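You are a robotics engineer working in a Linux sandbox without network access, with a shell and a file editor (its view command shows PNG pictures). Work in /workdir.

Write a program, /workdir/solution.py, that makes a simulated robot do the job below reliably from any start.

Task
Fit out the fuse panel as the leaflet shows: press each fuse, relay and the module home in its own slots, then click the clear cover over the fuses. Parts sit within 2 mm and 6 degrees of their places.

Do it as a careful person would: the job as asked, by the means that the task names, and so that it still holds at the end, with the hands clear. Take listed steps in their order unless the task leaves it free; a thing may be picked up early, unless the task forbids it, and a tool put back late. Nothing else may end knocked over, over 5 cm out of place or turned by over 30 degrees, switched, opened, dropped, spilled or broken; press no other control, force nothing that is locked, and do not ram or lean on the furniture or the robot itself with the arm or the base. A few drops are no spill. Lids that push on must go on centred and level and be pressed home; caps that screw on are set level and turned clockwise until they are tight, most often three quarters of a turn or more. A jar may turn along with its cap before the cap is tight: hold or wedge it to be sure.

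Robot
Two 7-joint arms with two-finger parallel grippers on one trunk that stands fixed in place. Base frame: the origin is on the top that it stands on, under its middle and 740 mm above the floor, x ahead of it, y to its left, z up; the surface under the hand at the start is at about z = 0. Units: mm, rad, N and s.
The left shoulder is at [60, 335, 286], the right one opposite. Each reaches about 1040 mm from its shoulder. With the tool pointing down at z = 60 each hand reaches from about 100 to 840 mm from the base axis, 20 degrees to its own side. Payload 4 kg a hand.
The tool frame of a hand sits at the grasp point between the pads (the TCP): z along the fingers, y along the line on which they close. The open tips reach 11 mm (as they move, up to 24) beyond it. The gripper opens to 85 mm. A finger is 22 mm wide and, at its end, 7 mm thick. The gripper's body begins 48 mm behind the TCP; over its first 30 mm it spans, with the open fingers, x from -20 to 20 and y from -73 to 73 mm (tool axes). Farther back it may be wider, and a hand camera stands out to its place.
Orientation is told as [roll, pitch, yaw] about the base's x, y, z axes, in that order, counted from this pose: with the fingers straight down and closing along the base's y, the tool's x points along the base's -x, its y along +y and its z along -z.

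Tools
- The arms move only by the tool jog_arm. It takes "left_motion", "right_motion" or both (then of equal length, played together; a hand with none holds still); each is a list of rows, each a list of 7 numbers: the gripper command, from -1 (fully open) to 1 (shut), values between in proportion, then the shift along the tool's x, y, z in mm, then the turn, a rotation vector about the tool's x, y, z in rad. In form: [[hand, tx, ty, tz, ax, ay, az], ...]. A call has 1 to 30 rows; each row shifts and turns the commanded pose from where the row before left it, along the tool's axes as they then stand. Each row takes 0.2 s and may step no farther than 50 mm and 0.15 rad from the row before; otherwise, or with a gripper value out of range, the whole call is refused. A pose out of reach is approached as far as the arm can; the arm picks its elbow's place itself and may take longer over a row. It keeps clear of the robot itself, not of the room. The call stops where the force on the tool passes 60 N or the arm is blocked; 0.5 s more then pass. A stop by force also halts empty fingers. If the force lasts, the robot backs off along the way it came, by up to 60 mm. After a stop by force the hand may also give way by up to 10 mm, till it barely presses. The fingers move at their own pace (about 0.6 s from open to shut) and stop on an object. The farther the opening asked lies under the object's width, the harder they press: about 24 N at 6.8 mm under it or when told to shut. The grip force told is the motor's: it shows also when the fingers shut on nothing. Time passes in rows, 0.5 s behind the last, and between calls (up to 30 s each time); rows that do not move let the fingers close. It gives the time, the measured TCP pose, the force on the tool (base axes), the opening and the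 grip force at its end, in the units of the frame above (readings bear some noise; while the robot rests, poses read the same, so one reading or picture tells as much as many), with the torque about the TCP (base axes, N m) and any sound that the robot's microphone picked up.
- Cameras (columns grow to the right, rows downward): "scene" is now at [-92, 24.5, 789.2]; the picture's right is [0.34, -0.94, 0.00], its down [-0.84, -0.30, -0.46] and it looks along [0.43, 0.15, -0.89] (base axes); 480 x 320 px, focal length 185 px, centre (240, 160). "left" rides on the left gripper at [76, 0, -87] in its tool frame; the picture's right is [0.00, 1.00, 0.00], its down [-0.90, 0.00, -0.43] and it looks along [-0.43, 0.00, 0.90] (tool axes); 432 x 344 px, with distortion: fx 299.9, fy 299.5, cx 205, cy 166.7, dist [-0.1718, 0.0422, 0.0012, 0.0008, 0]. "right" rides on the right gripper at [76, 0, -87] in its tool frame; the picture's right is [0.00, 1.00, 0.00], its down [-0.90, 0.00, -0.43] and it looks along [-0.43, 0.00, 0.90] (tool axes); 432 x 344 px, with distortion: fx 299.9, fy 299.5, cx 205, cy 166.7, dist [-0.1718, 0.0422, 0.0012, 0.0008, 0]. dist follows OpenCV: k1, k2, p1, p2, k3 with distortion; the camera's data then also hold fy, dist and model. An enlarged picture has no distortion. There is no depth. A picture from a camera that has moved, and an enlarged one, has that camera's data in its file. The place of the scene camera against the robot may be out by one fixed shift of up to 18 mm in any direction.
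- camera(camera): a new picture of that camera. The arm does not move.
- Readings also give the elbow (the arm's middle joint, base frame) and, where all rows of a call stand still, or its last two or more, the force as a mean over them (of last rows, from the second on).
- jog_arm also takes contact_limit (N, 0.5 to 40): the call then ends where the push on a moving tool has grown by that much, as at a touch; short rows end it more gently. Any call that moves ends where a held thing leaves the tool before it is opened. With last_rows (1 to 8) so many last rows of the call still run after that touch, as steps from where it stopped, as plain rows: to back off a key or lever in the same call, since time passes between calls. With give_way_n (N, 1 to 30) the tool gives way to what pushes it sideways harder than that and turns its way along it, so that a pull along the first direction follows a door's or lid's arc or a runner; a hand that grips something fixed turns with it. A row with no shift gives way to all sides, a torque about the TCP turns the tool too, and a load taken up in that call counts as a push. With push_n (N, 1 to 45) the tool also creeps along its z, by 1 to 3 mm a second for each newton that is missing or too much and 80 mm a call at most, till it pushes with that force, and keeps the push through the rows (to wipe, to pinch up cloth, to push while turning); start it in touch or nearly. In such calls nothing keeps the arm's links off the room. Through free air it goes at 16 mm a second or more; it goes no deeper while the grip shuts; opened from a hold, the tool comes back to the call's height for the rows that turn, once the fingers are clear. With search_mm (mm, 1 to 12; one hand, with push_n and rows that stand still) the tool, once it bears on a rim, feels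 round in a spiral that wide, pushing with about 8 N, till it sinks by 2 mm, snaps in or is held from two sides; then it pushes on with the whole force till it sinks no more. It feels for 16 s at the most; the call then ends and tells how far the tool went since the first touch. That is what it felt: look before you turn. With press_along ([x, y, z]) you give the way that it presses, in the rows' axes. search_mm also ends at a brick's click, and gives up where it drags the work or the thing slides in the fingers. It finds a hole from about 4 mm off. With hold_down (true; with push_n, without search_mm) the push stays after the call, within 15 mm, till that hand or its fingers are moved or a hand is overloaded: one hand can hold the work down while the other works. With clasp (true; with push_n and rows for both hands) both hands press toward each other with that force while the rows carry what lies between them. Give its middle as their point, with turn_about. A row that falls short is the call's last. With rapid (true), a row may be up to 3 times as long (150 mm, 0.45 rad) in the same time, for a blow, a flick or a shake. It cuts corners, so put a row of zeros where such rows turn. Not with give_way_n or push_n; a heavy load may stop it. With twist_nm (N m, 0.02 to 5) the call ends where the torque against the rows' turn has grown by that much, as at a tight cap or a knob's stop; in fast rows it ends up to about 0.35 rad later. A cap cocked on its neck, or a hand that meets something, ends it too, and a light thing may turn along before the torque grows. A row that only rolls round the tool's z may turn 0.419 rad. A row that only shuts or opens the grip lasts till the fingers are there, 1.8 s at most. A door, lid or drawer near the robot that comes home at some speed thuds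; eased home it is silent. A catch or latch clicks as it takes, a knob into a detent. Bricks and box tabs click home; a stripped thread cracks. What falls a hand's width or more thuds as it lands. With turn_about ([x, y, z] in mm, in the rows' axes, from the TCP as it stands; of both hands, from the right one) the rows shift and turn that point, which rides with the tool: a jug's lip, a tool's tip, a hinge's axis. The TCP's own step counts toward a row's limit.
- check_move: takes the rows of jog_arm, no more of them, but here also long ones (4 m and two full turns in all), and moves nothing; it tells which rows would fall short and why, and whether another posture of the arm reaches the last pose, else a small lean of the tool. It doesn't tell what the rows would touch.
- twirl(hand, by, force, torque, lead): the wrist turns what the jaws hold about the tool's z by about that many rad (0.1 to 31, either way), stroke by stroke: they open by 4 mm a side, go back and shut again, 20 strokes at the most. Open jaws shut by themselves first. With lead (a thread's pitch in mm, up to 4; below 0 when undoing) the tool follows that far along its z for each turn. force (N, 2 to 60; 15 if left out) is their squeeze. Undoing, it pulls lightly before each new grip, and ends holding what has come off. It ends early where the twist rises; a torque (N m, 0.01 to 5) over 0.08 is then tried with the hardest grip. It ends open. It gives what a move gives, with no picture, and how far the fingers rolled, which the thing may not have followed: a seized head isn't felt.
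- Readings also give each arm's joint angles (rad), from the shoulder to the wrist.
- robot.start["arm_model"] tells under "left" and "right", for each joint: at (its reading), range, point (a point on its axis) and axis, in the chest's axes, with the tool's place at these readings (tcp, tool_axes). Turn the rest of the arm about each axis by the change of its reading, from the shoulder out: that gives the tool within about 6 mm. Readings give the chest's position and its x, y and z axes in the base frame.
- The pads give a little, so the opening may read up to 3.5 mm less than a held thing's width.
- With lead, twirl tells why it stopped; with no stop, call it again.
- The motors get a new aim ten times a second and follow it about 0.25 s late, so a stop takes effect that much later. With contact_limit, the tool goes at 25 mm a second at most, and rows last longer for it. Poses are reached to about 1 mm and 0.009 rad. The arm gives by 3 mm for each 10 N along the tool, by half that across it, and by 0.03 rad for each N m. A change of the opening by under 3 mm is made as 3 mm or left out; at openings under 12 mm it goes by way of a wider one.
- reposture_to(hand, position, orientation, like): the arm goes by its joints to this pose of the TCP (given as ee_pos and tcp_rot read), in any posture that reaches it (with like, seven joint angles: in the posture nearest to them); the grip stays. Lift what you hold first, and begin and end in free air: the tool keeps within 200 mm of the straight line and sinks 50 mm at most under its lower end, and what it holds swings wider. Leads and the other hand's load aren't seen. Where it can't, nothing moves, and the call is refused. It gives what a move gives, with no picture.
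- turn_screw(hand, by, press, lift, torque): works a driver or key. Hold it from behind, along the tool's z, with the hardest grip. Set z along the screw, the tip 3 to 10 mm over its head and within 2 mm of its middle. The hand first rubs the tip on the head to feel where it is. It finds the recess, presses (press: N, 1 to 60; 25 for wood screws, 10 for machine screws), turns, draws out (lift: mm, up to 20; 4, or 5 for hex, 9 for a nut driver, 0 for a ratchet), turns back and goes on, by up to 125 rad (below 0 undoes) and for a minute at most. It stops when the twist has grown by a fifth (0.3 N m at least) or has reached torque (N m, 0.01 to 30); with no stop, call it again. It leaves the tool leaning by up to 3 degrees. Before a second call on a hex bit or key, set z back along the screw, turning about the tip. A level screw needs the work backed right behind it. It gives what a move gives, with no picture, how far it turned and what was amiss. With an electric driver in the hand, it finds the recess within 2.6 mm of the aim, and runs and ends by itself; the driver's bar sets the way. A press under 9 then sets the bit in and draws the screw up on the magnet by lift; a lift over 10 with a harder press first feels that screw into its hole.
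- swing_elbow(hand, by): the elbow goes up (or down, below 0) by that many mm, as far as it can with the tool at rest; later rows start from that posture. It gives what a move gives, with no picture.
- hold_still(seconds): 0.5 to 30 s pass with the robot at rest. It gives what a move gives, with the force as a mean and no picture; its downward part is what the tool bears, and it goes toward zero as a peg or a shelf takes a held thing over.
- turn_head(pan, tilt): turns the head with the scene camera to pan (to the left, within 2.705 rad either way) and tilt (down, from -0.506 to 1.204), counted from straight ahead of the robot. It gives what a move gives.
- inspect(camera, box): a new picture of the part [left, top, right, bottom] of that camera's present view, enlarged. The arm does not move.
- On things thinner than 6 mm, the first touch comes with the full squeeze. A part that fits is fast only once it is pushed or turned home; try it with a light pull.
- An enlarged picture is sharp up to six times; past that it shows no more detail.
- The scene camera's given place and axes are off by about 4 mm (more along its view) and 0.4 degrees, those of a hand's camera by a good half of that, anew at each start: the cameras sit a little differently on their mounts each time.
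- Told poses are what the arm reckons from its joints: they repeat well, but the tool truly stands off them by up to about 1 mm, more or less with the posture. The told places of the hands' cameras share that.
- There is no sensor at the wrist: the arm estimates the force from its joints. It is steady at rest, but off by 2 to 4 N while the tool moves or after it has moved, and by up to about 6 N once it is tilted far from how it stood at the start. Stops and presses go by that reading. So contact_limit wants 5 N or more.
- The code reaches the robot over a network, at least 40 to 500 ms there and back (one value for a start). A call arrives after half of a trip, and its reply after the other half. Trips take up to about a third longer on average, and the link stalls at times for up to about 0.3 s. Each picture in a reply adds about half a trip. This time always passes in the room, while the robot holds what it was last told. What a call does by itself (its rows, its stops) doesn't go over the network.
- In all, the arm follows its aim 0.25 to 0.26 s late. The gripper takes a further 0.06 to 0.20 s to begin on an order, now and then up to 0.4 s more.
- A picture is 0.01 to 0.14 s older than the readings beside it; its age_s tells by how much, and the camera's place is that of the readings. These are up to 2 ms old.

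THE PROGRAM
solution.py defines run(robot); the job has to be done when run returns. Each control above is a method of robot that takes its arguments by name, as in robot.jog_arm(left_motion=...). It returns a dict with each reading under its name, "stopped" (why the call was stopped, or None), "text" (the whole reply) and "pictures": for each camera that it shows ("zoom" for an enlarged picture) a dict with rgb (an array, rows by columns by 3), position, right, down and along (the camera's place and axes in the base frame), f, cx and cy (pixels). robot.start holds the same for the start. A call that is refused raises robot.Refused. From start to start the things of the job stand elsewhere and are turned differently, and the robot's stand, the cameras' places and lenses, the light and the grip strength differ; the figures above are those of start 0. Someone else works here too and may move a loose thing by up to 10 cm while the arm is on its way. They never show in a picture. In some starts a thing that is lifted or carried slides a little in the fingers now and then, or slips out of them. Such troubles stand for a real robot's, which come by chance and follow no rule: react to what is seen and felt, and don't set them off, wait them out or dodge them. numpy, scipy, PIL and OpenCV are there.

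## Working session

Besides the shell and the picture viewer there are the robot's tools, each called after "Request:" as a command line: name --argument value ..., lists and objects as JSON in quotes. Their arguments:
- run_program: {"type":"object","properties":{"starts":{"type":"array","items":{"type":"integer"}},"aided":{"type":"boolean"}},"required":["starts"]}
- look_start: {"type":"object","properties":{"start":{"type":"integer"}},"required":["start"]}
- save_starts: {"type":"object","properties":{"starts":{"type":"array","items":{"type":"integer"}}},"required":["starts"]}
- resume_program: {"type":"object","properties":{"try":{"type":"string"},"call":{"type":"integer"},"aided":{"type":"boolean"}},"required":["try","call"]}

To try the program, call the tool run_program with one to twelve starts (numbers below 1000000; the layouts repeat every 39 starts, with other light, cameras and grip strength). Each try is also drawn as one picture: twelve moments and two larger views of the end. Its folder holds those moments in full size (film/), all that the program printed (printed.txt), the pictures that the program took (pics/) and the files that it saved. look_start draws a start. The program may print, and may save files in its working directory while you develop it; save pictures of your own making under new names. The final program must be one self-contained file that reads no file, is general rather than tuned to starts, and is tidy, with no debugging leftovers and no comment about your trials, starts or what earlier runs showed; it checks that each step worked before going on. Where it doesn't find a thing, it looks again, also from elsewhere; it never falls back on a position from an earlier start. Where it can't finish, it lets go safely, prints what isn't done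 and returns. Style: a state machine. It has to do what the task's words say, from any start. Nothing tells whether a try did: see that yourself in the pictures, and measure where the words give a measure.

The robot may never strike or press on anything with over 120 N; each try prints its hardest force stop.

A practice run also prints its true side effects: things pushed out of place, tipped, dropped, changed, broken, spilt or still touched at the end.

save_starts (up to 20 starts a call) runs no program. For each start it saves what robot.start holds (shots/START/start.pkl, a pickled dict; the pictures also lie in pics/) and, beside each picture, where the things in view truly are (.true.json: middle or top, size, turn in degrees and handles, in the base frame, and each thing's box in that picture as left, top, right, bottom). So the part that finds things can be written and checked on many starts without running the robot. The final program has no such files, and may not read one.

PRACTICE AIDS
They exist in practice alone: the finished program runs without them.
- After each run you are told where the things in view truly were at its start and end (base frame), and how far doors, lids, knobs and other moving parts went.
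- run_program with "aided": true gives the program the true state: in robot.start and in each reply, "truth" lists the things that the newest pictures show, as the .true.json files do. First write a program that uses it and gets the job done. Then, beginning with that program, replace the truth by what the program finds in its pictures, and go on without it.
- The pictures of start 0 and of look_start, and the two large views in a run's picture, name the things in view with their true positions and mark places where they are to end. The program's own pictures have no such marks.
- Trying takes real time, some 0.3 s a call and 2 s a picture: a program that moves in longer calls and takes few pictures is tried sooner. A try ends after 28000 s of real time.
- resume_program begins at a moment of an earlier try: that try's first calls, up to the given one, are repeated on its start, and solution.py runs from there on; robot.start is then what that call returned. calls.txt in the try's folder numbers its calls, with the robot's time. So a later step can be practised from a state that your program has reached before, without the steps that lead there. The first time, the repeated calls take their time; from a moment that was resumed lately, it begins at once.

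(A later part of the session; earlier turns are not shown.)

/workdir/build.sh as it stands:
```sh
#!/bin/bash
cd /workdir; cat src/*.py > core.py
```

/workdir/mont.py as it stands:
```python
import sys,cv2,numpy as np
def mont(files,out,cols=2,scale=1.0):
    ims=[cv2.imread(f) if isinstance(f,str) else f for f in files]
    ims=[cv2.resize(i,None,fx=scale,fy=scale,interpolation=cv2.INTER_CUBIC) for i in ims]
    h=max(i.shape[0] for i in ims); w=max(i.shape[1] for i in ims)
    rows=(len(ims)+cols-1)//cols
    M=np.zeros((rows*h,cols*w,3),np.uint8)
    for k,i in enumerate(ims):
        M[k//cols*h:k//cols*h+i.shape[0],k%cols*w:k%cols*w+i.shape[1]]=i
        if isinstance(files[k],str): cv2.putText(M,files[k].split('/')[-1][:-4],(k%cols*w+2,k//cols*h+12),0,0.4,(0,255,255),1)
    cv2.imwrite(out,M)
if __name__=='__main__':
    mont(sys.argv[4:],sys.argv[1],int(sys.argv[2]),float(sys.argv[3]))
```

```bash
cd /workdir && cat src/90_plug.py; cat ed.py; cat sheet.py; cat vis.py; ./build.sh; cat solution.py
```

```text
    # ----------------------------------------------------------------------------------------------------- plugging

    def refit_panel(self, hand):
        standing = [(thing.kind.shape, thing.pose) for thing in self.bench.things]
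        view = hand.look(self.seat[:3, 3], 45 + 25 * (self.kind is COVER),
                         [*standing, (self.kind.shape, hand.pose @ self.held)])
        fit = refine(PANEL, [view], self.bench.panel, (2, 2, 1, 0.003, 0.003, 0.005), 2.5)
        note("panel", fit, view, PANEL, self.bench.panel)
        if fit.score < 0.45:
            raise Setback("the panel is not where it was")
        self.bench.panel = fit.pose

    def follow_slide(self):
        """Takes account of any slide of the part in the fingers since it was measured."""
        view = self.own_view()
        fit = self.fit_in_hand([view], self.held_own_view)
        note("own", fit, view, self.kind.shape, self.held_own_view)
        distance, angle = apart(fit.pose, self.held_own_view, self.kind.shape.middle)
        if fit.score < 0.4:
            raise Setback("the part can't be made out in the fingers")
        if distance > 1.2 or angle > 0.035:
            self.held = fit.pose @ inverse(self.held_own_view) @ self.held
            self.held_own_view = fit.pose

    def plug(self):
        """Lines the part up over its seat and pushes it in."""
        hand, kind = self.holder, self.kind
        clear = kind.reach or BLOCK_TOP - PANEL_TOP + FUSE.height
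        flips = [turn(Z, angle) for angle in ((0, PI) if kind in (FUSE, COVER) else (0,))]
        flip = min(flips, key=lambda flip: abs(hand.bearings(self.seat @ flip @ inverse(self.held))[3]))

        def tool_at(height):
            return self.seat @ shift(z=height) @ flip @ inverse(self.held)

        self.plug_tries += 1
        self.send(hand, tool_at(clear + 25))
        for gap in (9, 2.5):
            self.follow_slide()
            self.refit_panel(hand)
            if hand.move(tool_at(clear + gap), pace=5, contact_limit=8):
                raise Setback("something is in the way over the seat")
        grip_depth = apply(inverse(self.held), Z * tip_depth(hand.opening))[2]
        if grip_depth > kind.height - 2.5 or self.held[2, 2] > -0.92 or clearance(
                hand.shape, tool_at(1), self.bench.low_obstacles(self.seat[:3, 3])) < 0:
            raise Setback("the part sits badly in the fingers")
        hand.picture(apply(self.held, kind.centre), kind.radius)
        log("off", vec(inverse(flip) @ inverse(self.seat) @ hand.pose @ self.held), kind.height - grip_depth)
        hand.heard = []
        hand.press(tool_at(0), kind.stall, (17, 21, 25))
        if not hand.snapped and not self.stands_in_seat():
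            hand.move(shift(z=clear + 10) @ hand.pose, pace=5)
            if self.plug_tries > 2 or not hand.is_holding:
                raise Setback("the part does not go into its slots")
            return self.show
        hand.grip(max(13, hand.opening + 5))
        hand.move(hand.pose @ shift(z=-kind.height - 6), pace=8)
        return self.press_home

    def stands_in_seat(self):
        """Whether the held part has gone so far into its slots that it will stay there by itself."""
        hand, kind = self.holder, self.kind
        view = self.own_view().moved(inverse(self.seat) @ hand.pose, [(PANEL, pose(-np.array(self.step.seat)))])
        now = inverse(self.seat) @ hand.pose @ self.held
        heading = turn(Z, round(heading_of(now[:3, 0]) / PI) * PI)
        fits = [refine(kind.shape, [view], shift(z=height) @ heading, (0.3, 0.3, 2, 0.02, 0.02, 0.01), 1.5)
                for height in np.arange(0, 13, 2.0)]
        fit = max(fits, key=lambda fit: fit.score)
        note("stands", fit, view, kind.shape)
        return fit.score > 0.5 and fit.pose[2, 3] < (3.0 if kind is FUSE else kind.stall + 2)

    def press_home(self):
        """Presses on the part's top with shut fingers and feels whether it is all the way down."""
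        hand, kind = self.holder, self.kind
        self.last_seen = self.seat[:3, 3]
        top = pointing_down(apply(self.seat, Z * (kind.height + tip_depth(0) - 0.8)), heading_of(hand.pose[:3, 0]))
        hand.move(shift(z=kind.stall + 6) @ top)
        hand.grip(0)
        hand.move(shift(z=-4) @ top, pace=2, contact_limit=5)
        height = hand.pose[2, 3] - top[2, 3]
        log("touch", height, hand.heard)
        if height > -2.5:
            hand.press(top, max(height, 0), (25, 32, 40))
            height = hand.pose[2, 3] - top[2, 3]
        hand.move(shift(z=30) @ top)
        log("pressed", height, hand.heard)
        if abs(height) > (2.5 if hand.snapped else 1.0):
            raise Setback("the part is not home")
        self.bench.fitted.append(self.step)
        return self.choose

    # ------------------------------------------------------------------------------------------- when things go wrong

    def recover(self):
        """Frees the hands; lays a held part down, and has a part that was lost or missed looked for anew."""
        if self.bench.panel is None or self.step is None:
            return self.survey if self.bench.panel is not None else self.prepare
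        keeper = self.holder if self.holder and self.thing is None and self.holder.is_holding else None
        if self.holder and not keeper and self.thing is None and self.holder.asked_opening == 0:
            self.last_seen = self.holder.pose[:3, 3]
        for hand in self.hands:
            if hand is not keeper and not hand.is_at(hand.rest):
                hand.grip(max(hand.asked_opening, hand.opening + 6))
                hand.move(hand.pose @ shift(z=-45), pace=10)
        if self.thing in self.bench.loose:
            self.bench.loose.remove(self.thing)
        self.thing, self.holder = None, keeper
        if keeper:
            keeper.move(shift(z=25) @ keeper.pose, pace=10)
            return self.put_down
        return self.choose

    def finish(self):
        """Lets go, takes the hands away and tells what is left undone."""
        for hand in self.hands:
            try:
                if hand.is_holding:
                    hand.move(shift(z=-hand.pose[2, 3]) @ hand.pose, pace=3, contact_limit=6)
                    hand.grip(hand.opening + 12)
                    hand.move(hand.pose @ shift(z=-45), pace=10)
                self.park(hand)
            except (Setback, self.robot.Refused) as setback:
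                print(f"the {hand.name} hand could not be parked: {setback}")
        undone = [step.name for step in LEAFLET if step not in self.bench.fitted]
        print("Not done: " + ", ".join(undone) if undone else "The fuse panel is fitted out.")
        log("END", undone, self.readings["time_s"])


def run(robot):
    Job(robot).run()


NAMES = {FUSE: "fuse", RELAY: "relay", FLASHER: "flasher", MODULE: "module", COVER: "cover"}
def sub(path,*pairs):
    path='/workdir/'+path
    s=open(path).read()
    for a,b in zip(pairs[::2],pairs[1::2]):
        assert s.count(a)==1,(path,a,s.count(a))
        s=s.replace(a,b)
    open(path,'w').write(s)
def between(path,a,b,new):
    """replaces from the start of a up to the start of b (None: end)"""
    path='/workdir/'+path
    s=open(path).read(); assert s.count(a)==1,(a,s.count(a)); i=s.index(a); j=len(s) if b is None else s.index(b,i+1)
    open(path,'w').write(s[:i]+new+s[j:])
"""sheet.py run a b [cols] -> v/a.png"""
import sys,glob,cv2
from mont import mont
d=glob.glob('/workdir/runs/'+sys.argv[1]+'*')[0]
ids=[]
for a in sys.argv[2].split(','):
    ids+=list(range(int(a.split('-')[0]),int(a.split('-')[-1])+1))
ims=[cv2.imread(f'{d}/n{i:03d}.jpg') for i in ids]; ims=[i for i in ims if i is not None]
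mont(ims,'/workdir/v/a.png',int(sys.argv[3]) if len(sys.argv)>3 else 4,float(sys.argv[4]) if len(sys.argv)>4 else 1.0)
from core import *
import pickle
from mont import mont
np.set_printoptions(precision=2,suppress=True,linewidth=200)
def told(p): return frame(p['position'],p['right'],p['along'])
def overlay(view,items,scale=1.5,text=''):
    im=cv2.resize(view.rgb[...,::-1],None,fx=scale,fy=scale,interpolation=cv2.INTER_CUBIC)
    for shape,w in items:
        P,px,n,wt,k=view.edges_of(shape,w)
        for p,q,ww in zip(px,n,wt):
            c=(p+.5)*scale-.5; t=np.array([q[1],-q[0]])*1.5
            cv2.line(im,tuple(np.round((c-t)*16).astype(int)),tuple(np.round((c+t)*16).astype(int)),(0,255,0) if ww>.4 else (255,0,255),1,cv2.LINE_AA,4)
    cv2.putText(im,text,(3,14),0,.45,(0,255,255),1)
    return im
def bundle(make,par,free,views,poses,spread,iters=4,reach=1.0,verbose=True):
    """dims + per-view pose; make(par)->Shape"""
    par=dict(par); priors=list(poses); poses=list(poses)
    for it in range(iters):
        S=make(par); Sd=[make({**par,k:par[k]+1e-3}) for k in free]
        nf=len(free); H=np.eye(nf)/3.**2; g=np.zeros(nf); sc=[]
        for i,v in enumerate(views):
            f=refine(S,[v],poses[i],spread,reach,priors[i]); poses[i]=w=f.pose; sc.append(f.score)
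            P,px,n,wt,_=v.edges_of(S,w); size=v.pixel_size(P).mean(); span=max(3,reach*(1 if it<iters-2 else .4)/size)
            off,st=v.find_edges(px,n,span)
            pl=unit(np.column_stack([n,-((px+off[:,None]*n-v.centre)*n).sum(1)/v.focal]))@v.camera[:3,:3].T
            r=((P-v.eye)*pl).sum(1); W=wt*st/(1+(r/(.5*span*size))**2)**2/max(.1,size)**2
            L=apply(inverse(w),P); idx=((L[:,None]-S.samples[None,:,:3])**2).sum(2).argmin(1)
            J=np.column_stack([(((s.samples[idx,:3]-S.samples[idx,:3])*1e3@w[:3,:3].T)*pl).sum(1) if len(s.samples)==len(S.samples) else 0*r for s in Sd])
            Jp=np.hstack([pl,np.cross(P-apply(w,S.middle),pl)])
            A=Jp.T*W@Jp+np.diag(1/np.array(spread)**2); B=Jp.T*W@J
            strayed=np.r_[apply(w,S.middle)-apply(priors[i],S.middle),rotvec(w[:3,:3]@priors[i][:3,:3].T)]
            H+=J.T*W@J-B.T@np.linalg.solve(A,B); g+=J.T@(W*r)-B.T@np.linalg.solve(A,Jp.T@(W*r)+strayed/np.array(spread)**2)
        d=-np.linalg.solve(H,g)
        for k,x in zip(free,d): par[k]+=x
    if verbose: print({k:(round(float(par[k]),2),round(float(s),2)) for k,s in zip(free,np.sqrt(np.diag(np.linalg.inv(H))))},np.round(sc,2))
    return par,poses
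import json
from PIL import Image
def load(path):
    path=path.replace('.png','').replace('.json','')
    p=json.load(open(path+'.json')); p['rgb']=np.array(Image.open(path+'.png').convert('RGB')); return p
def vec(M): return np.r_[M[:3,3],np.degrees(rotvec(M))]
import sys,os; sys.path.insert(0,'/workdir')
import core,devlog
def run(robot): core.run(devlog.Wrap(robot))
```

Request:
run_program --starts '[1,8,10]' --aided true

```text
start 1: the program ran to its end; ended at 1703 s after 1527 calls; force stops 0; side effects: none; picture: runs/019_start1/film.png
truly, at the start (base frame, mm): red fuse middle [372.0, 97.0, 2.0], turned -154.0 degrees; orange fuse middle [385.0, 243.0, 2.0], turned -85.0 degrees; blue fuse middle [348.0, 468.0, 2.0], turned -121.0 degrees; purple fuse middle [423.0, 159.0, 2.0], turned -137.0 degrees; black relay middle [174.0, 266.0, 14.0], turned -60.0 degrees; blue relay middle [413.0, 45.0, 14.0], turned 172.0 degrees; black relay middle [271.0, -167.0, 14.0], turned 115.0 degrees; flasher relay middle [508.0, -54.0, 15.0], turned 127.0 degrees; ignition module middle [380.0, 315.0, 12.0], turned -96.0 degrees; fuse cover middle [24.0, 214.0, 18.0], turned -90.0 degrees; ignition holder middle [377.0, -52.0, 7.0], turned -90.0 degrees; relay holder middle [264.0, -62.0, 7.0], turned -90.0 degrees; fuse panel leaflet middle [589.0, 201.0, 133.0], turned -89.0 degrees; fuse holder middle [268.0, 333.0, 7.0], turned -90.0 degrees; red banded input gear middle [312.0, -252.0, 10.0], turned -90.0 degrees; input shaft middle [442.0, -325.0, 59.0], turned -90.0 degrees
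truly, at the end (base frame, mm): orange fuse middle [385.0, 243.0, 2.0], turned -85.0 degrees; green fuse middle [437.0, -162.0, 2.0], turned 68.0 degrees; yellow fuse middle [452.0, -83.0, 9.0], turned -23.0 degrees; blue fuse middle [348.0, 468.0, 2.0], turned -121.0 degrees; black relay middle [174.0, 266.0, 14.0], turned -60.0 degrees; blue relay middle [413.0, 45.0, 14.0], turned 172.0 degrees; black relay middle [271.0, -167.0, 14.0], turned 115.0 degrees; flasher relay middle [508.0, -54.0, 15.0], turned 127.0 degrees; ignition module middle [380.0, 315.0, 12.0], turned -96.0 degrees; fuse cover middle [24.0, 214.0, 18.0], turned -90.0 degrees; output shaft middle [442.0, -379.0, 59.0], turned -90.0 degrees; blue banded output gear middle [267.0, -707.0, 10.0], turned -90.0 degrees; large knurled nut middle [432.0, -467.0, 8.0], turned 180.0 degrees; white banded output gear middle [372.0, -717.0, 10.0], turned -90.0 degrees; ball bearing middle [347.0, -397.0, 5.0], turned -90.0 degrees; ball bearing middle [272.0, -397.0, 5.0], turned -90.0 degrees
 the left hand did not get where it was sent (stopped in row 22 (left hand): the held thing left the tool; the commanded pose is now the measured one)
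red fuse (LAMP 10): there is no way to take the part
red fuse (LAMP 10): the fingers did not shut on the part
red fuse (LAMP 10): the fingers did not shut on the part
red fuse (LAMP 10): the fingers did not shut on the part
red fuse (LAMP 10): there is no way to take the part
orange fuse (DIAL 5): the part is no longer there
orange fuse (DIAL 5): the part is no longer there
orange fuse (DIAL 5): the part is no longer there
orange fuse (DIAL 5): the part is no longer there
orange fuse (DIAL 5): the part is no longer there
orange fuse (DIAL 5): the part is no longer there
orange fuse (DIAL 5): the part is no longer there
orange fuse (DIAL 5): the part is no longer there
orange fuse (DIAL 5): the part is no longer there
orange fuse (DIAL 5): the part is no longer there
orange fuse (DIAL 5): the part is no longer there
orange fuse (DIAL 5): the part is no longer there
green fuse (MAIN 30): the part is no longer there
green fuse (MAIN 30): the part is no longer there
green fuse (MAIN 30): the part sits badly in the fingers
green fuse (MAIN 30): the part is no longer there
green fuse (MAIN 30): the part is no longer there
green fuse (MAIN 30): the part is no longer there
green fuse (MAIN 30): the part is no longer there
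green fuse (MAIN 30): the part is no longer there
green fuse (MAIN 30): the part is no longer there
green fuse (MAIN 30): the part is no longer there
green fuse (MAIN 30): the part is no longer there
yellow fuse (FAN 20): the right hand has no way to where it is needed
yellow fuse (FAN 20): the right hand has no way to where it is needed
yellow fuse (FAN 20): the right hand has no way to where it is needed
yellow fuse (FAN 20): there is no free place for the part
yellow fuse (FAN 20): there is no free place for the part
yellow fuse (FAN 20): there is no free place for the part
yellow fuse (FAN 20): there is no free place for the part
yellow fuse (FAN 20): there is no free place for the part
yellow fuse (FAN 20): there is no free place for the part
yellow fuse (FAN 20): there is no free place for the part
yellow fuse (FAN 20): there is no free place for the part
Not done: red fuse (LAMP 10), orange fuse (DIAL 5), green fuse (MAIN 30), yellow fuse (FAN 20), blue fuse (IGN 15), purple fuse (TAIL 3), black relay (START), blue relay (BEAM), black relay (HORN), ignition module, flasher relay, fuse cover

start 8: the program ran to its end; ended at 2070 s after 1440 calls; force stops 0; side effects: none; picture: runs/019_start8/film.png
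truly, at the start (base frame, mm): red fuse middle [418.0, 131.0, 2.0], turned 73.0 degrees; black relay middle [445.0, -44.0, 14.0], turned -128.0 degrees; blue relay middle [227.0, -163.0, 14.0], turned -147.0 degrees; black relay middle [286.0, -169.0, 14.0], turned -114.0 degrees; flasher relay middle [418.0, 55.0, 15.0], turned -141.0 degrees; ignition module middle [445.0, 211.0, 12.0], turned 54.0 degrees; fuse cover middle [428.0, 314.0, 18.0], turned 146.0 degrees; ignition holder middle [377.0, -52.0, 7.0], turned -90.0 degrees; relay holder middle [264.0, -62.0, 7.0], turned -90.0 degrees; fuse panel leaflet middle [612.0, 98.0, 133.0], turned -94.0 degrees; fuse holder middle [268.0, 333.0, 7.0], turned -90.0 degrees; red banded input gear middle [312.0, -252.0, 10.0], turned -90.0 degrees; input shaft middle [442.0, -325.0, 59.0], turned -90.0 degrees; yellow banded input gear middle [357.0, -317.0, 10.0], turned -90.0 degrees
truly, at the end (base frame, mm): red fuse middle [260.0, 210.0, 32.0], turned 90.0 degrees; green fuse middle [260.0, 156.0, 32.0], turned 90.0 degrees; yellow fuse middle [234.0, 210.0, 32.0], turned -90.0 degrees; blue fuse middle [234.0, 183.0, 32.0], turned -90.0 degrees; black relay middle [307.0, 118.0, 30.0], turned -90.0 degrees; blue relay middle [307.0, 164.0, 30.0], turned -90.0 degrees; black relay middle [307.0, 210.0, 30.0], turned -90.0 degrees; flasher relay middle [307.0, 68.0, 34.0], turned -88.0 degrees; ignition module middle [249.0, 82.0, 39.0], turned -90.0 degrees; fuse cover middle [428.0, 314.0, 18.0], turned 146.0 degrees; output shaft middle [442.0, -379.0, 59.0], turned -90.0 degrees; blue banded output gear middle [267.0, -707.0, 10.0], turned -90.0 degrees; large knurled nut middle [432.0, -467.0, 8.0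], turned 180.0 degrees; white banded output gear middle [372.0, -717.0, 10.0], turned -90.0 degrees; ball bearing middle [272.0, -397.0, 5.0], turned -90.0 degrees; ball bearing middle [347.0, -397.0, 5.0], turned -90.0 degrees
orange fuse (DIAL 5): the part is no longer there
orange fuse (DIAL 5): the part is no longer there
orange fuse (DIAL 5): the part is no longer there
orange fuse (DIAL 5): the part is no longer there
orange fuse (DIAL 5): the part is no longer there
orange fuse (DIAL 5): the part is no longer there
orange fuse (DIAL 5): the part is no longer there
orange fuse (DIAL 5): the part is no longer there
orange fuse (DIAL 5): the part is no longer there
orange fuse (DIAL 5): the part is no longer there
orange fuse (DIAL 5): the part is no longer there
orange fuse (DIAL 5): the part is no longer there
yellow fuse (FAN 20): the left hand did not get where it was sent (stopped in row 16 (left hand): the held thing left the tool; the commanded pose is now the measured one)
blue fuse (IGN 15): the part is no longer there
blue fuse (IGN 15): the left hand did not get where it was sent (stopped in row 12 (left hand): the held thing left the tool; the commanded pose is now the measured one)
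black relay (HORN): there is no way to take the part
black relay (HORN): there is no way to take the part
black relay (HORN): there is no way to take the part
black relay (HORN): there is no way to take the part
black relay (HORN): there is no way to take the part
black relay (HORN): there is no way to take the part
black relay (HORN): there is no way to take the part
black relay (HORN): the fingers did not shut on the part
black relay (HORN): the part is no longer there
black relay (HORN): the part is no longer there
Not done: orange fuse (DIAL 5), fuse cover

start 10: the program ran to its end; ended at 3920 s after 3309 calls; force stops 0; side effects: none; picture: runs/019_start10/film.png
truly, at the start (base frame, mm): yellow fuse middle [387.0, 340.0, 2.0], turned 65.0 degrees; black relay middle [135.0, -67.0, 14.0], turned -107.0 degrees; blue relay middle [365.0, -175.0, 14.0], turned -68.0 degrees; black relay middle [134.0, -173.0, 14.0], turned -87.0 degrees; flasher relay middle [413.0, 37.0, 15.0], turned -74.0 degrees; ignition module middle [441.0, 127.0, 12.0], turned -41.0 degrees; fuse cover middle [389.0, 229.0, 18.0], turned -165.0 degrees; ignition holder middle [377.0, -52.0, 7.0], turned -90.0 degrees; relay holder middle [264.0, -62.0, 7.0], turned -90.0 degrees; fuse panel leaflet middle [612.0, 233.0, 133.0], turned -86.0 degrees; red banded input gear middle [312.0, -252.0, 10.0], turned -90.0 degrees; input shaft middle [442.0, -325.0, 59.0], turned -90.0 degrees; yellow banded input gear middle [357.0, -317.0, 10.0], turned -90.0 degrees; fuse holder middle [268.0, 333.0, 7.0], turned -90.0 degrees; output shaft middle [442.0, -379.0, 59.0], turned -90.0 degrees; blue banded input gear middle [267.0, -322.0, 10.0], turned -90.0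 degrees
truly, at the end (base frame, mm): red fuse middle [189.0, 39.0, 2.0], turned -93.0 degrees; yellow fuse middle [474.0, -38.0, 6.0], turned 148.0 degrees; blue fuse middle [472.0, -139.0, 2.0], turned 116.0 degrees; purple fuse middle [473.0, -139.0, 7.0], turned -76.0 degrees; black relay middle [307.0, 210.0, 30.0], turned -90.0 degrees; blue relay middle [307.0, 164.0, 30.0], turned -90.0 degrees; black relay middle [307.0, 118.0, 30.0], turned -90.0 degrees; flasher relay middle [307.0, 68.0, 34.0], turned -90.0 degrees; ignition module middle [249.0, 82.0, 39.0], turned -90.0 degrees; fuse cover middle [389.0, 229.0, 18.0], turned -165.0 degrees; output shaft middle [442.0, -379.0, 59.0], turned -90.0 degrees; blue banded output gear middle [267.0, -707.0, 10.0], turned -90.0 degrees; large knurled nut middle [432.0, -467.0, 8.0], turned 180.0 degrees; white banded output gear middle [372.0, -717.0, 10.0], turned -90.0 degrees; ball bearing middle [347.0, -397.0, 5.0], turned -90.0 degrees; ball bearing middle [272.0, -397.0, 5.0], turned -90.0 degrees
art is no longer there
orange fuse (DIAL 5): the part is no longer there
green fuse (MAIN 30): the part sits badly in the fingers
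green fuse (MAIN 30): the part is no longer there
green fuse (MAIN 30): the part is no longer there
green fuse (MAIN 30): the fingers met something
green fuse (MAIN 30): the fingers met something
green fuse (MAIN 30): the part is no longer there
green fuse (MAIN 30): the part is no longer there
green fuse (MAIN 30): the part is no longer there
green fuse (MAIN 30): the part is no longer there
green fuse (MAIN 30): the part is no longer there
green fuse (MAIN 30): the part is no longer there
yellow fuse (FAN 20): the part sits badly in the fingers
yellow fuse (FAN 20): the part is no longer there
yellow fuse (FAN 20): the part is no longer there
yellow fuse (FAN 20): the part is no longer there
yellow fuse (FAN 20): the part is no longer there
yellow fuse (FAN 20): the part is no longer there
yellow fuse (FAN 20): the part is no longer there
yellow fuse (FAN 20): the part is no longer there
yellow fuse (FAN 20): the part is no longer there
yellow fuse (FAN 20): the part is no longer there
yellow fuse (FAN 20): the part is no longer there
yellow fuse (FAN 20): the part is no longer there
blue fuse (IGN 15): the part is no longer there
blue fuse (IGN 15): the part is no longer there
blue fuse (IGN 15): the part is no longer there
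blue fuse (IGN 15): the part is no longer there
blue fuse (IGN 15): the part is no longer there
blue fuse (IGN 15): the part is no longer there
blue fuse (IGN 15): the part is no longer there
blue fuse (IGN 15): the part is no longer there
blue fuse (IGN 15): something is in the way over the seat
blue fuse (IGN 15): the part sits badly in the fingers
purple fuse (TAIL 3): the part sits badly in the fingers
purple fuse (TAIL 3): the part can't be made out in the fingers
purple fuse (TAIL 3): the part is no longer there
purple fuse (TAIL 3): the part is no longer there
purple fuse (TAIL 3): the part is no longer there
purple fuse (TAIL 3): the part is no longer there
purple fuse (TAIL 3): the part is no longer there
purple fuse (TAIL 3): the part is no longer there
purple fuse (TAIL 3): the part is no longer there
purple fuse (TAIL 3): the part is no longer there
purple fuse (TAIL 3): the part is no longer there
purple fuse (TAIL 3): the part is no longer there
Not done: red fuse (LAMP 10), orange fuse (DIAL 5), green fuse (MAIN 30), yellow fuse (FAN 20), blue fuse (IGN 15), purple fuse (TAIL 3), fuse cover
```

```bash
cd /workdir; grep -v '^\[[0-9]*\] --' runs/019_start8/log.txt | cut -c1-190 | head -150
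```

```text
[7] left [ 2.47  1.68  2.19 -0.01  0.01  0.11]
[15] right [-0.75  1.82 -4.52 -0.01 -0.02  0.  ]
[18] scene panel #0 s=0.89 k=0.91 [280.28 137.94  -2.15  -0.06   0.04  -0.12]
[20] sheet #1 s=0.82 k=0.00 [523.17 104.52   1.36  -0.49   0.34  -4.41]
[23] panel #2 s=0.84 k=0.83 [275.13 138.98   0.25   0.04  -0.01  -0.04]
[27] FOUND fuse green [138.64   0.62 213.  ] [171. 260.   3.] #3 s=0.88 k=0.89 [173.14 265.01   3.32  80.47  58.49 -83.43]
[28] FOUND fuse orange [ 36.19   0.56 226.  ] [150. 209.   3.] #4 s=0.91 k=0.92 [146.08 213.33   4.09  40.53  79.85 -43.21]
[29] no relay None [ 37.94   0.31 219.  ] [191. 366.  16.] #5 s=0.01 k=0.00 [ 203.96  370.75   14.    120.56   13.44 -120.52]
[30] no cover grey [211.11   0.18 151.  ] [234. 181.  40.] #6 s=0.51 k=0.30 [233.6  180.55  23.52  -0.42  -0.27  -0.26]
[31] no cover None [ 24.     0.07 209.  ] [ 63. 316.  21.] #7 s=0.11 k=0.00 [ 63.37 319.57  -1.44   3.91  -1.38 -88.63]
[35] FOUND cover grey [ 34.29   0.12 117.  ] [429. 315.  18.] #8 s=0.77 k=0.65 [429.52 315.44   0.93  -0.13  -1.02  55.61]
[42] FOUND fuse blue [216.69   0.74 238.  ] [160.  84.   3.] #9 s=0.80 k=0.82 [158.07  89.76   4.03  57.17  77.47 -54.15]
[46] FOUND flasher grey [220.     0.03 114.  ] [423.  52.  15.] #10 s=0.78 k=0.56 [412.2   65.11  16.06  96.51 -42.46  91.68]
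[47] no module grey [ 35.36   0.39 145.  ] [420. 140.  15.] #11 s=0.13 k=0.25 [427.61 163.38  12.93  59.18 -77.73  52.01]
[57] FOUND fuse purple [267.59   0.52 168.  ] [313. 457.   3.] #12 s=0.90 k=0.92 [307.52 458.66   4.06  13.85  86.33 -14.26]
[61] no relay grey [217.5    0.14  56.  ] [554. 496.  15.] #13 s=0.48 k=0.11 [ 554.26  509.22   14.12    2.    130.62 -122.73]
[67] FOUND relay blue [218.6    0.58 222.  ] [ 231. -159.   14.] #14 s=0.76 k=0.72 [ 221.   -166.46   12.63  -81.71   44.28  -44.  ]
[71] FOUND relay grey [17.14  0.09 74.  ] [ 289. -164.   14.] #15 s=0.77 k=0.73 [ 283.62 -176.06   12.71  -88.88   19.13  -18.29]
[72] no relay red [  1.54   0.58 100.  ] [ 316. -238.   17.] #16 s=0.22 k=0.34 [ 319.88 -251.15   14.07  -79.18   50.22   80.11]
[75] ===== red fuse (LAMP 10)
[93] no module grey [ 35.     0.39 123.  ] [419. 140.  16.] #17 s=0.13 k=0.27 [427.81 163.68  11.4   56.55 -72.32  50.95]
[107] FOUND relay grey [217.5    0.13  60.  ] [555. 496.  16.] #18 s=0.56 k=0.12 [555.25 509.08  17.11  92.98  -3.38   2.93]
[124] no fuse grey [  0.     0.33 128.  ] [219. 248.   7.] #19 s=0.40 k=0.42 [218.48 240.72   9.56 -68.85  68.16  69.38]
[125] no module None [  0.     0.03 188.  ] [ 80. 329.  21.] #20 s=0.51 k=0.00 [ 77.56 329.13  -1.    -2.36   5.54 -58.74]
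[126] no module grey [ 37.71   0.36 195.  ] [232. 315.  25.] #21 s=0.39 k=0.36 [210.34 314.66  25.54 124.41  -0.16 129.71]
[130] FOUND fuse red [  0.    0.7 181. ] [421. 131.   3.] #22 s=0.85 k=0.83 [415.07 133.25   2.97  13.64  87.79 -13.32]
[131] no fuse grey [252.    0.1  50. ] [325. 238.  18.] #23 s=0.54 k=0.01 [325.48 237.67  10.46   1.66  -2.47 -88.9 ]
[132] FOUND fuse red [  5.77   0.49 106.  ] [215. 246.   4.] #24 s=0.56 k=0.00 [ 214.52  246.02   -1.78   -5.84   -1.33 -179.68]
[133] no fuse orange [ 21.88   0.83 102.  ] [422. 196.  10.] #25 s=0.34 k=0.24 [ 425.97  191.6     9.83   40.52  -96.71 -105.99]
[134] no module red [ 2.57  0.44 80.  ] [247. 227.  18.] #26 s=0.50 k=0.56 [224.08 225.5   15.56 125.44   2.85 126.71]
[135] no module grey [ 36.     0.34 167.5 ] [351.  98.  22.] #27 s=0.72 k=0.00 [350.24  97.64  43.99 179.84   6.82   3.28]
[136] no module grey [220.     0.12 125.  ] [304. 237.  33.] #28 s=0.46 k=0.26 [304.1  215.46  26.35 -57.9  -56.41 -75.95]
[137] no module orange [ 21.24   0.72 157.  ] [435. 192.  15.] #29 s=0.33 k=0.39 [419.1  205.1   13.46  28.24  89.32 -34.76]
[138] no module grey [270.     0.03  61.  ] [252. 191.  42.] #30 s=0.42 k=0.26 [ 275.73  193.91   45.93 -121.99   -2.54  127.05]
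[139] no module grey [212.73   0.17 132.  ] [226. 100.  35.] #31 s=0.22 k=0.42 [247.1   97.86  31.19   1.   -83.62  -1.75]
[140] grasp left offer 1 18.3 30.3 0.37
[144] above #32 s=0.90 k=0.91 [-1.84 -0.49  0.02  0.19 -0.18 -0.46]
[149] width 18.4 [-0.7  1.6  0. ] 26.7
[154] held left red [  1.2    0.49 206.  ] #33 s=0.85 k=0.82 [-1.64  0.01 -1.25  0.01  0.47  0.01]
[159] taker pads #34 s=0.87 k=0.00 [-0.26 -0.3  -0.6  -0.   -0.02  0.04]
[159] giver pads #35 s=0.50 k=0.00 [-0.53 -0.3   0.78 -0.   -0.    0.02]
[159] held left red [  0.78   0.53 144.  ] #36 s=0.83 k=0.84 [ 0.74 -0.    0.51  0.   -1.13 -0.05]
[161] taken 5.1 None 5.0 [ 1.4 -0.5 -1. ] [ 0.7  1.8 -0.9]
[165] taker pads #37 s=0.76 k=0.00 [-0.29  0.12  0.28 -0.    0.   -0.  ]
[165] held right red [  0.38   0.64 125.  ] #38 s=0.72 k=0.82 [ 0.08 -0.    0.72  0.39 -0.02 -0.05]
[171] own #39 s=0.71 k=0.17 [-0.01 -0.1   0.49 -4.93 -0.    0.  ]
[172] panel #40 s=0.87 k=0.83 [-1.31 -0.47 -0.    0.   -0.11  0.09]
[174] own #41 s=0.73 k=0.45 [ 0.03  1.64  1.53  7.17 -0.02 -0.01]
[175] panel #42 s=0.82 k=0.77 [ 0.24 -0.18 -0.03 -0.   -0.05  0.03]
[177] off [ 0.7  -0.71  8.67 -0.19 -0.02  0.25] 7.75
[178]    > heard: snap
[178] push 17 [ 0.74 -0.09  1.34] [-0.8 -1.3 18.1] ['snap']
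[184]    > stopped in row 8 (right hand): the force on the tool changed by as much as was asked; the commanded pose now lies on the row's line, as far along as the tool got
[184] touch 0.5 ['snap']
[185] push 25 [ 0.14  0.04 -0.2 ] [-1.4 -1.9 23.6] ['snap']
[187] pressed 0.3 ['snap']
[187] ===== orange fuse (DIAL 5)
[188] grasp right offer 1.6 18.3 30.3 0.42
[191] above #43 s=0.00 k=0.00 [0. 0. 0. 0. 0. 0.]
[191] SETBACK orange fuse (DIAL 5) pick the part is no longer there
[193] ===== orange fuse (DIAL 5)
[197] FOUND fuse orange [ 34.24   0.71 249.  ] [149. 208.   3.] #44 s=0.84 k=0.88 [145.64 213.02   2.57  40.12  80.03 -43.24]
[198] grasp right offer 1.6 18.3 30.3 0.42
[201] above #45 s=0.00 k=0.00 [0. 0. 0. 0. 0. 0.]
[201] SETBACK orange fuse (DIAL 5) pick the part is no longer there
[203] ===== orange fuse (DIAL 5)
[207] FOUND fuse orange [ 35.93   0.7  252.  ] [149. 208.   3.] #46 s=0.84 k=0.88 [145.96 212.83   2.54  40.3   79.7  -43.03]
[208] grasp right offer 1.6 18.3 30.3 0.42
[211] above #47 s=0.00 k=0.00 [0. 0. 0. 0. 0. 0.]
[211] SETBACK orange fuse (DIAL 5) pick the part is no longer there
[213] ===== orange fuse (DIAL 5)
[217] FOUND fuse orange [ 34.59   0.71 239.  ] [149. 208.   3.] #48 s=0.82 k=0.87 [145.69 213.02   2.4   40.24  79.99 -43.22]
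[218] grasp right offer 1.6 18.3 30.3 0.42
[221] above #49 s=0.00 k=0.00 [0. 0. 0. 0. 0. 0.]
[221] SETBACK orange fuse (DIAL 5) pick the part is no longer there
[223] ===== orange fuse (DIAL 5)
[227] FOUND fuse orange [ 35.06   0.71 252.  ] [149. 208.   3.] #50 s=0.84 k=0.88 [145.63 212.75   2.49  40.26  80.02 -43.16]
[228] grasp right offer 1.6 18.3 30.3 0.42
[231] above #51 s=0.00 k=0.00 [0. 0. 0. 0. 0. 0.]
[231] SETBACK orange fuse (DIAL 5) pick the part is no longer there
[233] ===== orange fuse (DIAL 5)
[237] FOUND fuse orange [ 34.34   0.71 242.  ] [150. 208.   3.] #52 s=0.84 k=0.89 [146.03 212.89   2.48  40.19  79.97 -43.21]
[238] grasp right offer 1.6 18.3 30.3 0.42
[241] above #53 s=0.00 k=0.00 [0. 0. 0. 0. 0. 0.]
[241] SETBACK orange fuse (DIAL 5) pick the part is no longer there
[243] ===== orange fuse (DIAL 5)
[247] FOUND fuse orange [ 34.29   0.71 245.  ] [149. 208.   3.] #54 s=0.84 k=0.87 [145.81 212.84   2.48  40.16  80.07 -43.24]
[248] grasp right offer 1.6 18.3 30.3 0.42
[251] above #55 s=0.00 k=0.00 [0. 0. 0. 0. 0. 0.]
[251] SETBACK orange fuse (DIAL 5) pick the part is no longer there
[253] ===== orange fuse (DIAL 5)
[257] FOUND fuse orange [ 35.25   0.7  252.  ] [149. 208.   3.] #56 s=0.85 k=0.88 [145.64 212.95   2.64  40.3   80.02 -43.12]
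[258] grasp right offer 1.6 18.3 30.3 0.42
[261] above #57 s=0.00 k=0.00 [0. 0. 0. 0. 0. 0.]
[261] SETBACK orange fuse (DIAL 5) pick the part is no longer there
[263] ===== orange fuse (DIAL 5)
[267] FOUND fuse orange [ 34.48   0.71 245.  ] [149. 208.   3.] #58 s=0.84 k=0.88 [145.9  212.91   2.67  40.55  79.75 -42.85]
[268] grasp right offer 1.6 18.3 30.3 0.42
[271] above #59 s=0.00 k=0.00 [0. 0. 0. 0. 0. 0.]
[271] SETBACK orange fuse (DIAL 5) pick the part is no longer there
[273] ===== orange fuse (DIAL 5)
[277] FOUND fuse orange [ 36.34   0.69 253.  ] [149. 208.   3.] #60 s=0.84 k=0.88 [145.78 212.9    2.79  40.47  79.98 -43.  ]
[278] grasp right offer 1.6 18.3 30.3 0.42
[281] above #61 s=0.00 k=0.00 [0. 0. 0. 0. 0. 0.]
[281] SETBACK orange fuse (DIAL 5) pick the part is no longer there
[283] ===== orange fuse (DIAL 5)
[287] FOUND fuse orange [ 34.79   0.71 239.  ] [149. 208.   3.] #62 s=0.83 k=0.88 [145.91 212.93   2.42  40.34  79.99 -43.1 ]
[288] grasp right offer 1.6 18.3 30.3 0.42
[291] above #63 s=0.00 k=0.00 [0. 0. 0. 0. 0. 0.]
[291] SETBACK orange fuse (DIAL 5) pick the part is no longer there
[293] ===== orange fuse (DIAL 5)
[297] FOUND fuse orange [ 34.38   0.71 251.  ] [149. 208.   3.] #64 s=0.85 k=0.88 [145.82 212.74   2.57  40.52  79.83 -42.9 ]
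[298] grasp right offer 1.6 18.3 30.3 0.42
[301] above #65 s=0.00 k=0.00 [0. 0. 0. 0. 0. 0.]
[301] SETBACK orange fuse (DIAL 5) pick the part is no longer there
[303] ===== green fuse (MAIN 30)
[304] grasp right fetch 7.17 18.3 30.3 0.35
[307] above #66 s=0.69 k=0.80 [-0.3  -0.94  2.62  0.37 -0.66  0.24]
[312] width 19.1 [-0.2 -1.5  6.3] 26.5
[320] ===== green fuse (MAIN 30)
[330] no fuse grey [27.8   0.27 77.  ] [443. -53.  11.] #67 s=0.43 k=0.38 [438.87 -49.01   8.12  70.57  26.47  39.93]
[331] FOUND fuse orange [35.45  0.41 54.  ] [458. -50.  13.] #68 s=0.61 k=0.00 [456.85 -49.35   6.51   3.81   9.46 -37.89]
[344] FOUND fuse green [132.71   0.52 163.  ] [ 392. -159.    3.] #69 s=0.81 k=0.88 [ 390.97 -164.86    4.41  -67.28   71.25   63.8 ]
[345] grasp right offer 1 18.3 30.3 0.38
[348] above #70 s=0.89 k=0.88 [ 0.38  0.53 -0.94  0.05 -2.14  1.28]
[353] width 18.4 [-1.2 -0.1  2.4] 26.0
[357] held right grey [130.     0.39 170.  ] #71 s=0.85 k=0.79 [-1.69  0.   -0.53  0.01 -0.85  0.01]
[362] taker pads #72 s=0.83 k=0.00 [ 0.34 -0.2   0.44  0.   -0.01 -0.01]
[362] giver pads #73 s=0.58 k=0.00 [-0.43  0.46  0.32  0.01 -0.   -0.03]
[362] held right grey [128.42   0.39 145.  ] #74 s=0.84 k=0.80 [ 1.61 -0.03  1.15  0.   -0.69 -0.03]
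[364] taken 5.5 None 5.0 [ 2.1  2.2 -2. ] [ 2.3 -1.6 -2.6]
[368] taker pads #75 s=0.80 k=0.00 [ 0.62 -0.23  0.53 -0.    0.    0.  ]
[368] held left green [130.8    0.46 108.5 ] #76 s=0.82 k=0.83 [ 0.13 -0.37 -0.57 -0.45 -0.03  0.05]
[374] own #77 s=0.70 k=0.39 [-0.03 -1.07  1.04 -3.42  0.01 -0.02]
[375] panel #78 s=0.87 k=0.81 [ 0.    0.25  1.01 -0.02 -0.01 -0.18]
[377] own #79 s=0.71 k=0.16 [ 0.02  0.57 -0.31  3.38  0.    0.01]
[378] panel #80 s=0.86 k=0.78 [ 0.06  0.05 -0.22 -0.05 -0.01 -0.03]
[380] off [-0.86 -0.58  9.7   0.   -0.06 -0.32] 5.66
[381]    > heard: snap
[381] push 17 [ 0.79 -0.05 -0.73] [-0.2 -0.9 16.4] ['snap']
[387]    > stopped in row 8 (left hand): the force on the tool changed by as much as was asked; the commanded pose now lies on the row's line, as far along as the tool got
[387] touch -0.52 ['snap']
[388] push 25 [ 0.58  0.14 -1.22] [-0.3 -0.2 22. ] ['snap']
[390] pressed -0.82 ['snap']
[390] ===== yellow fuse (FAN 20)
[394] FOUND fuse orange [ 36.24   0.55 228.  ] [150. 209.   3.] #81 s=0.91 k=0.92 [146.17 213.51   4.28  40.57  79.87 -43.18]
[407] FOUND fuse green [140.49   0.77 107.  ] [263. 153.  41.] #82 s=0.75 k=0.00 [261.76 155.1   31.76  -0.51  -0.62 179.97]
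[436] no fuse None [354.86   0.27 129.  ] [218. 245.   6.] #83 s=0.60 k=0.59 [218.39 238.46   7.52 -70.    68.2   68.5 ]
[437] no module None [ 13.85   0.04 175.  ] [ 72. 298.  31.] #84 s=0.24 k=0.13 [ 51.81 288.68  28.07  52.54  84.28  91.11]
[438] no module grey [359.08   0.26 126.  ] [230. 225.  19.] #85 s=0.40 k=0.59 [231.23 203.33  15.36 -65.63  72.34  76.85]
```

```bash
cd /workdir && python sheet.py 019_start8 43,44,38,39,41,77,79,82 4 0.9
```

```text
(no output)
```

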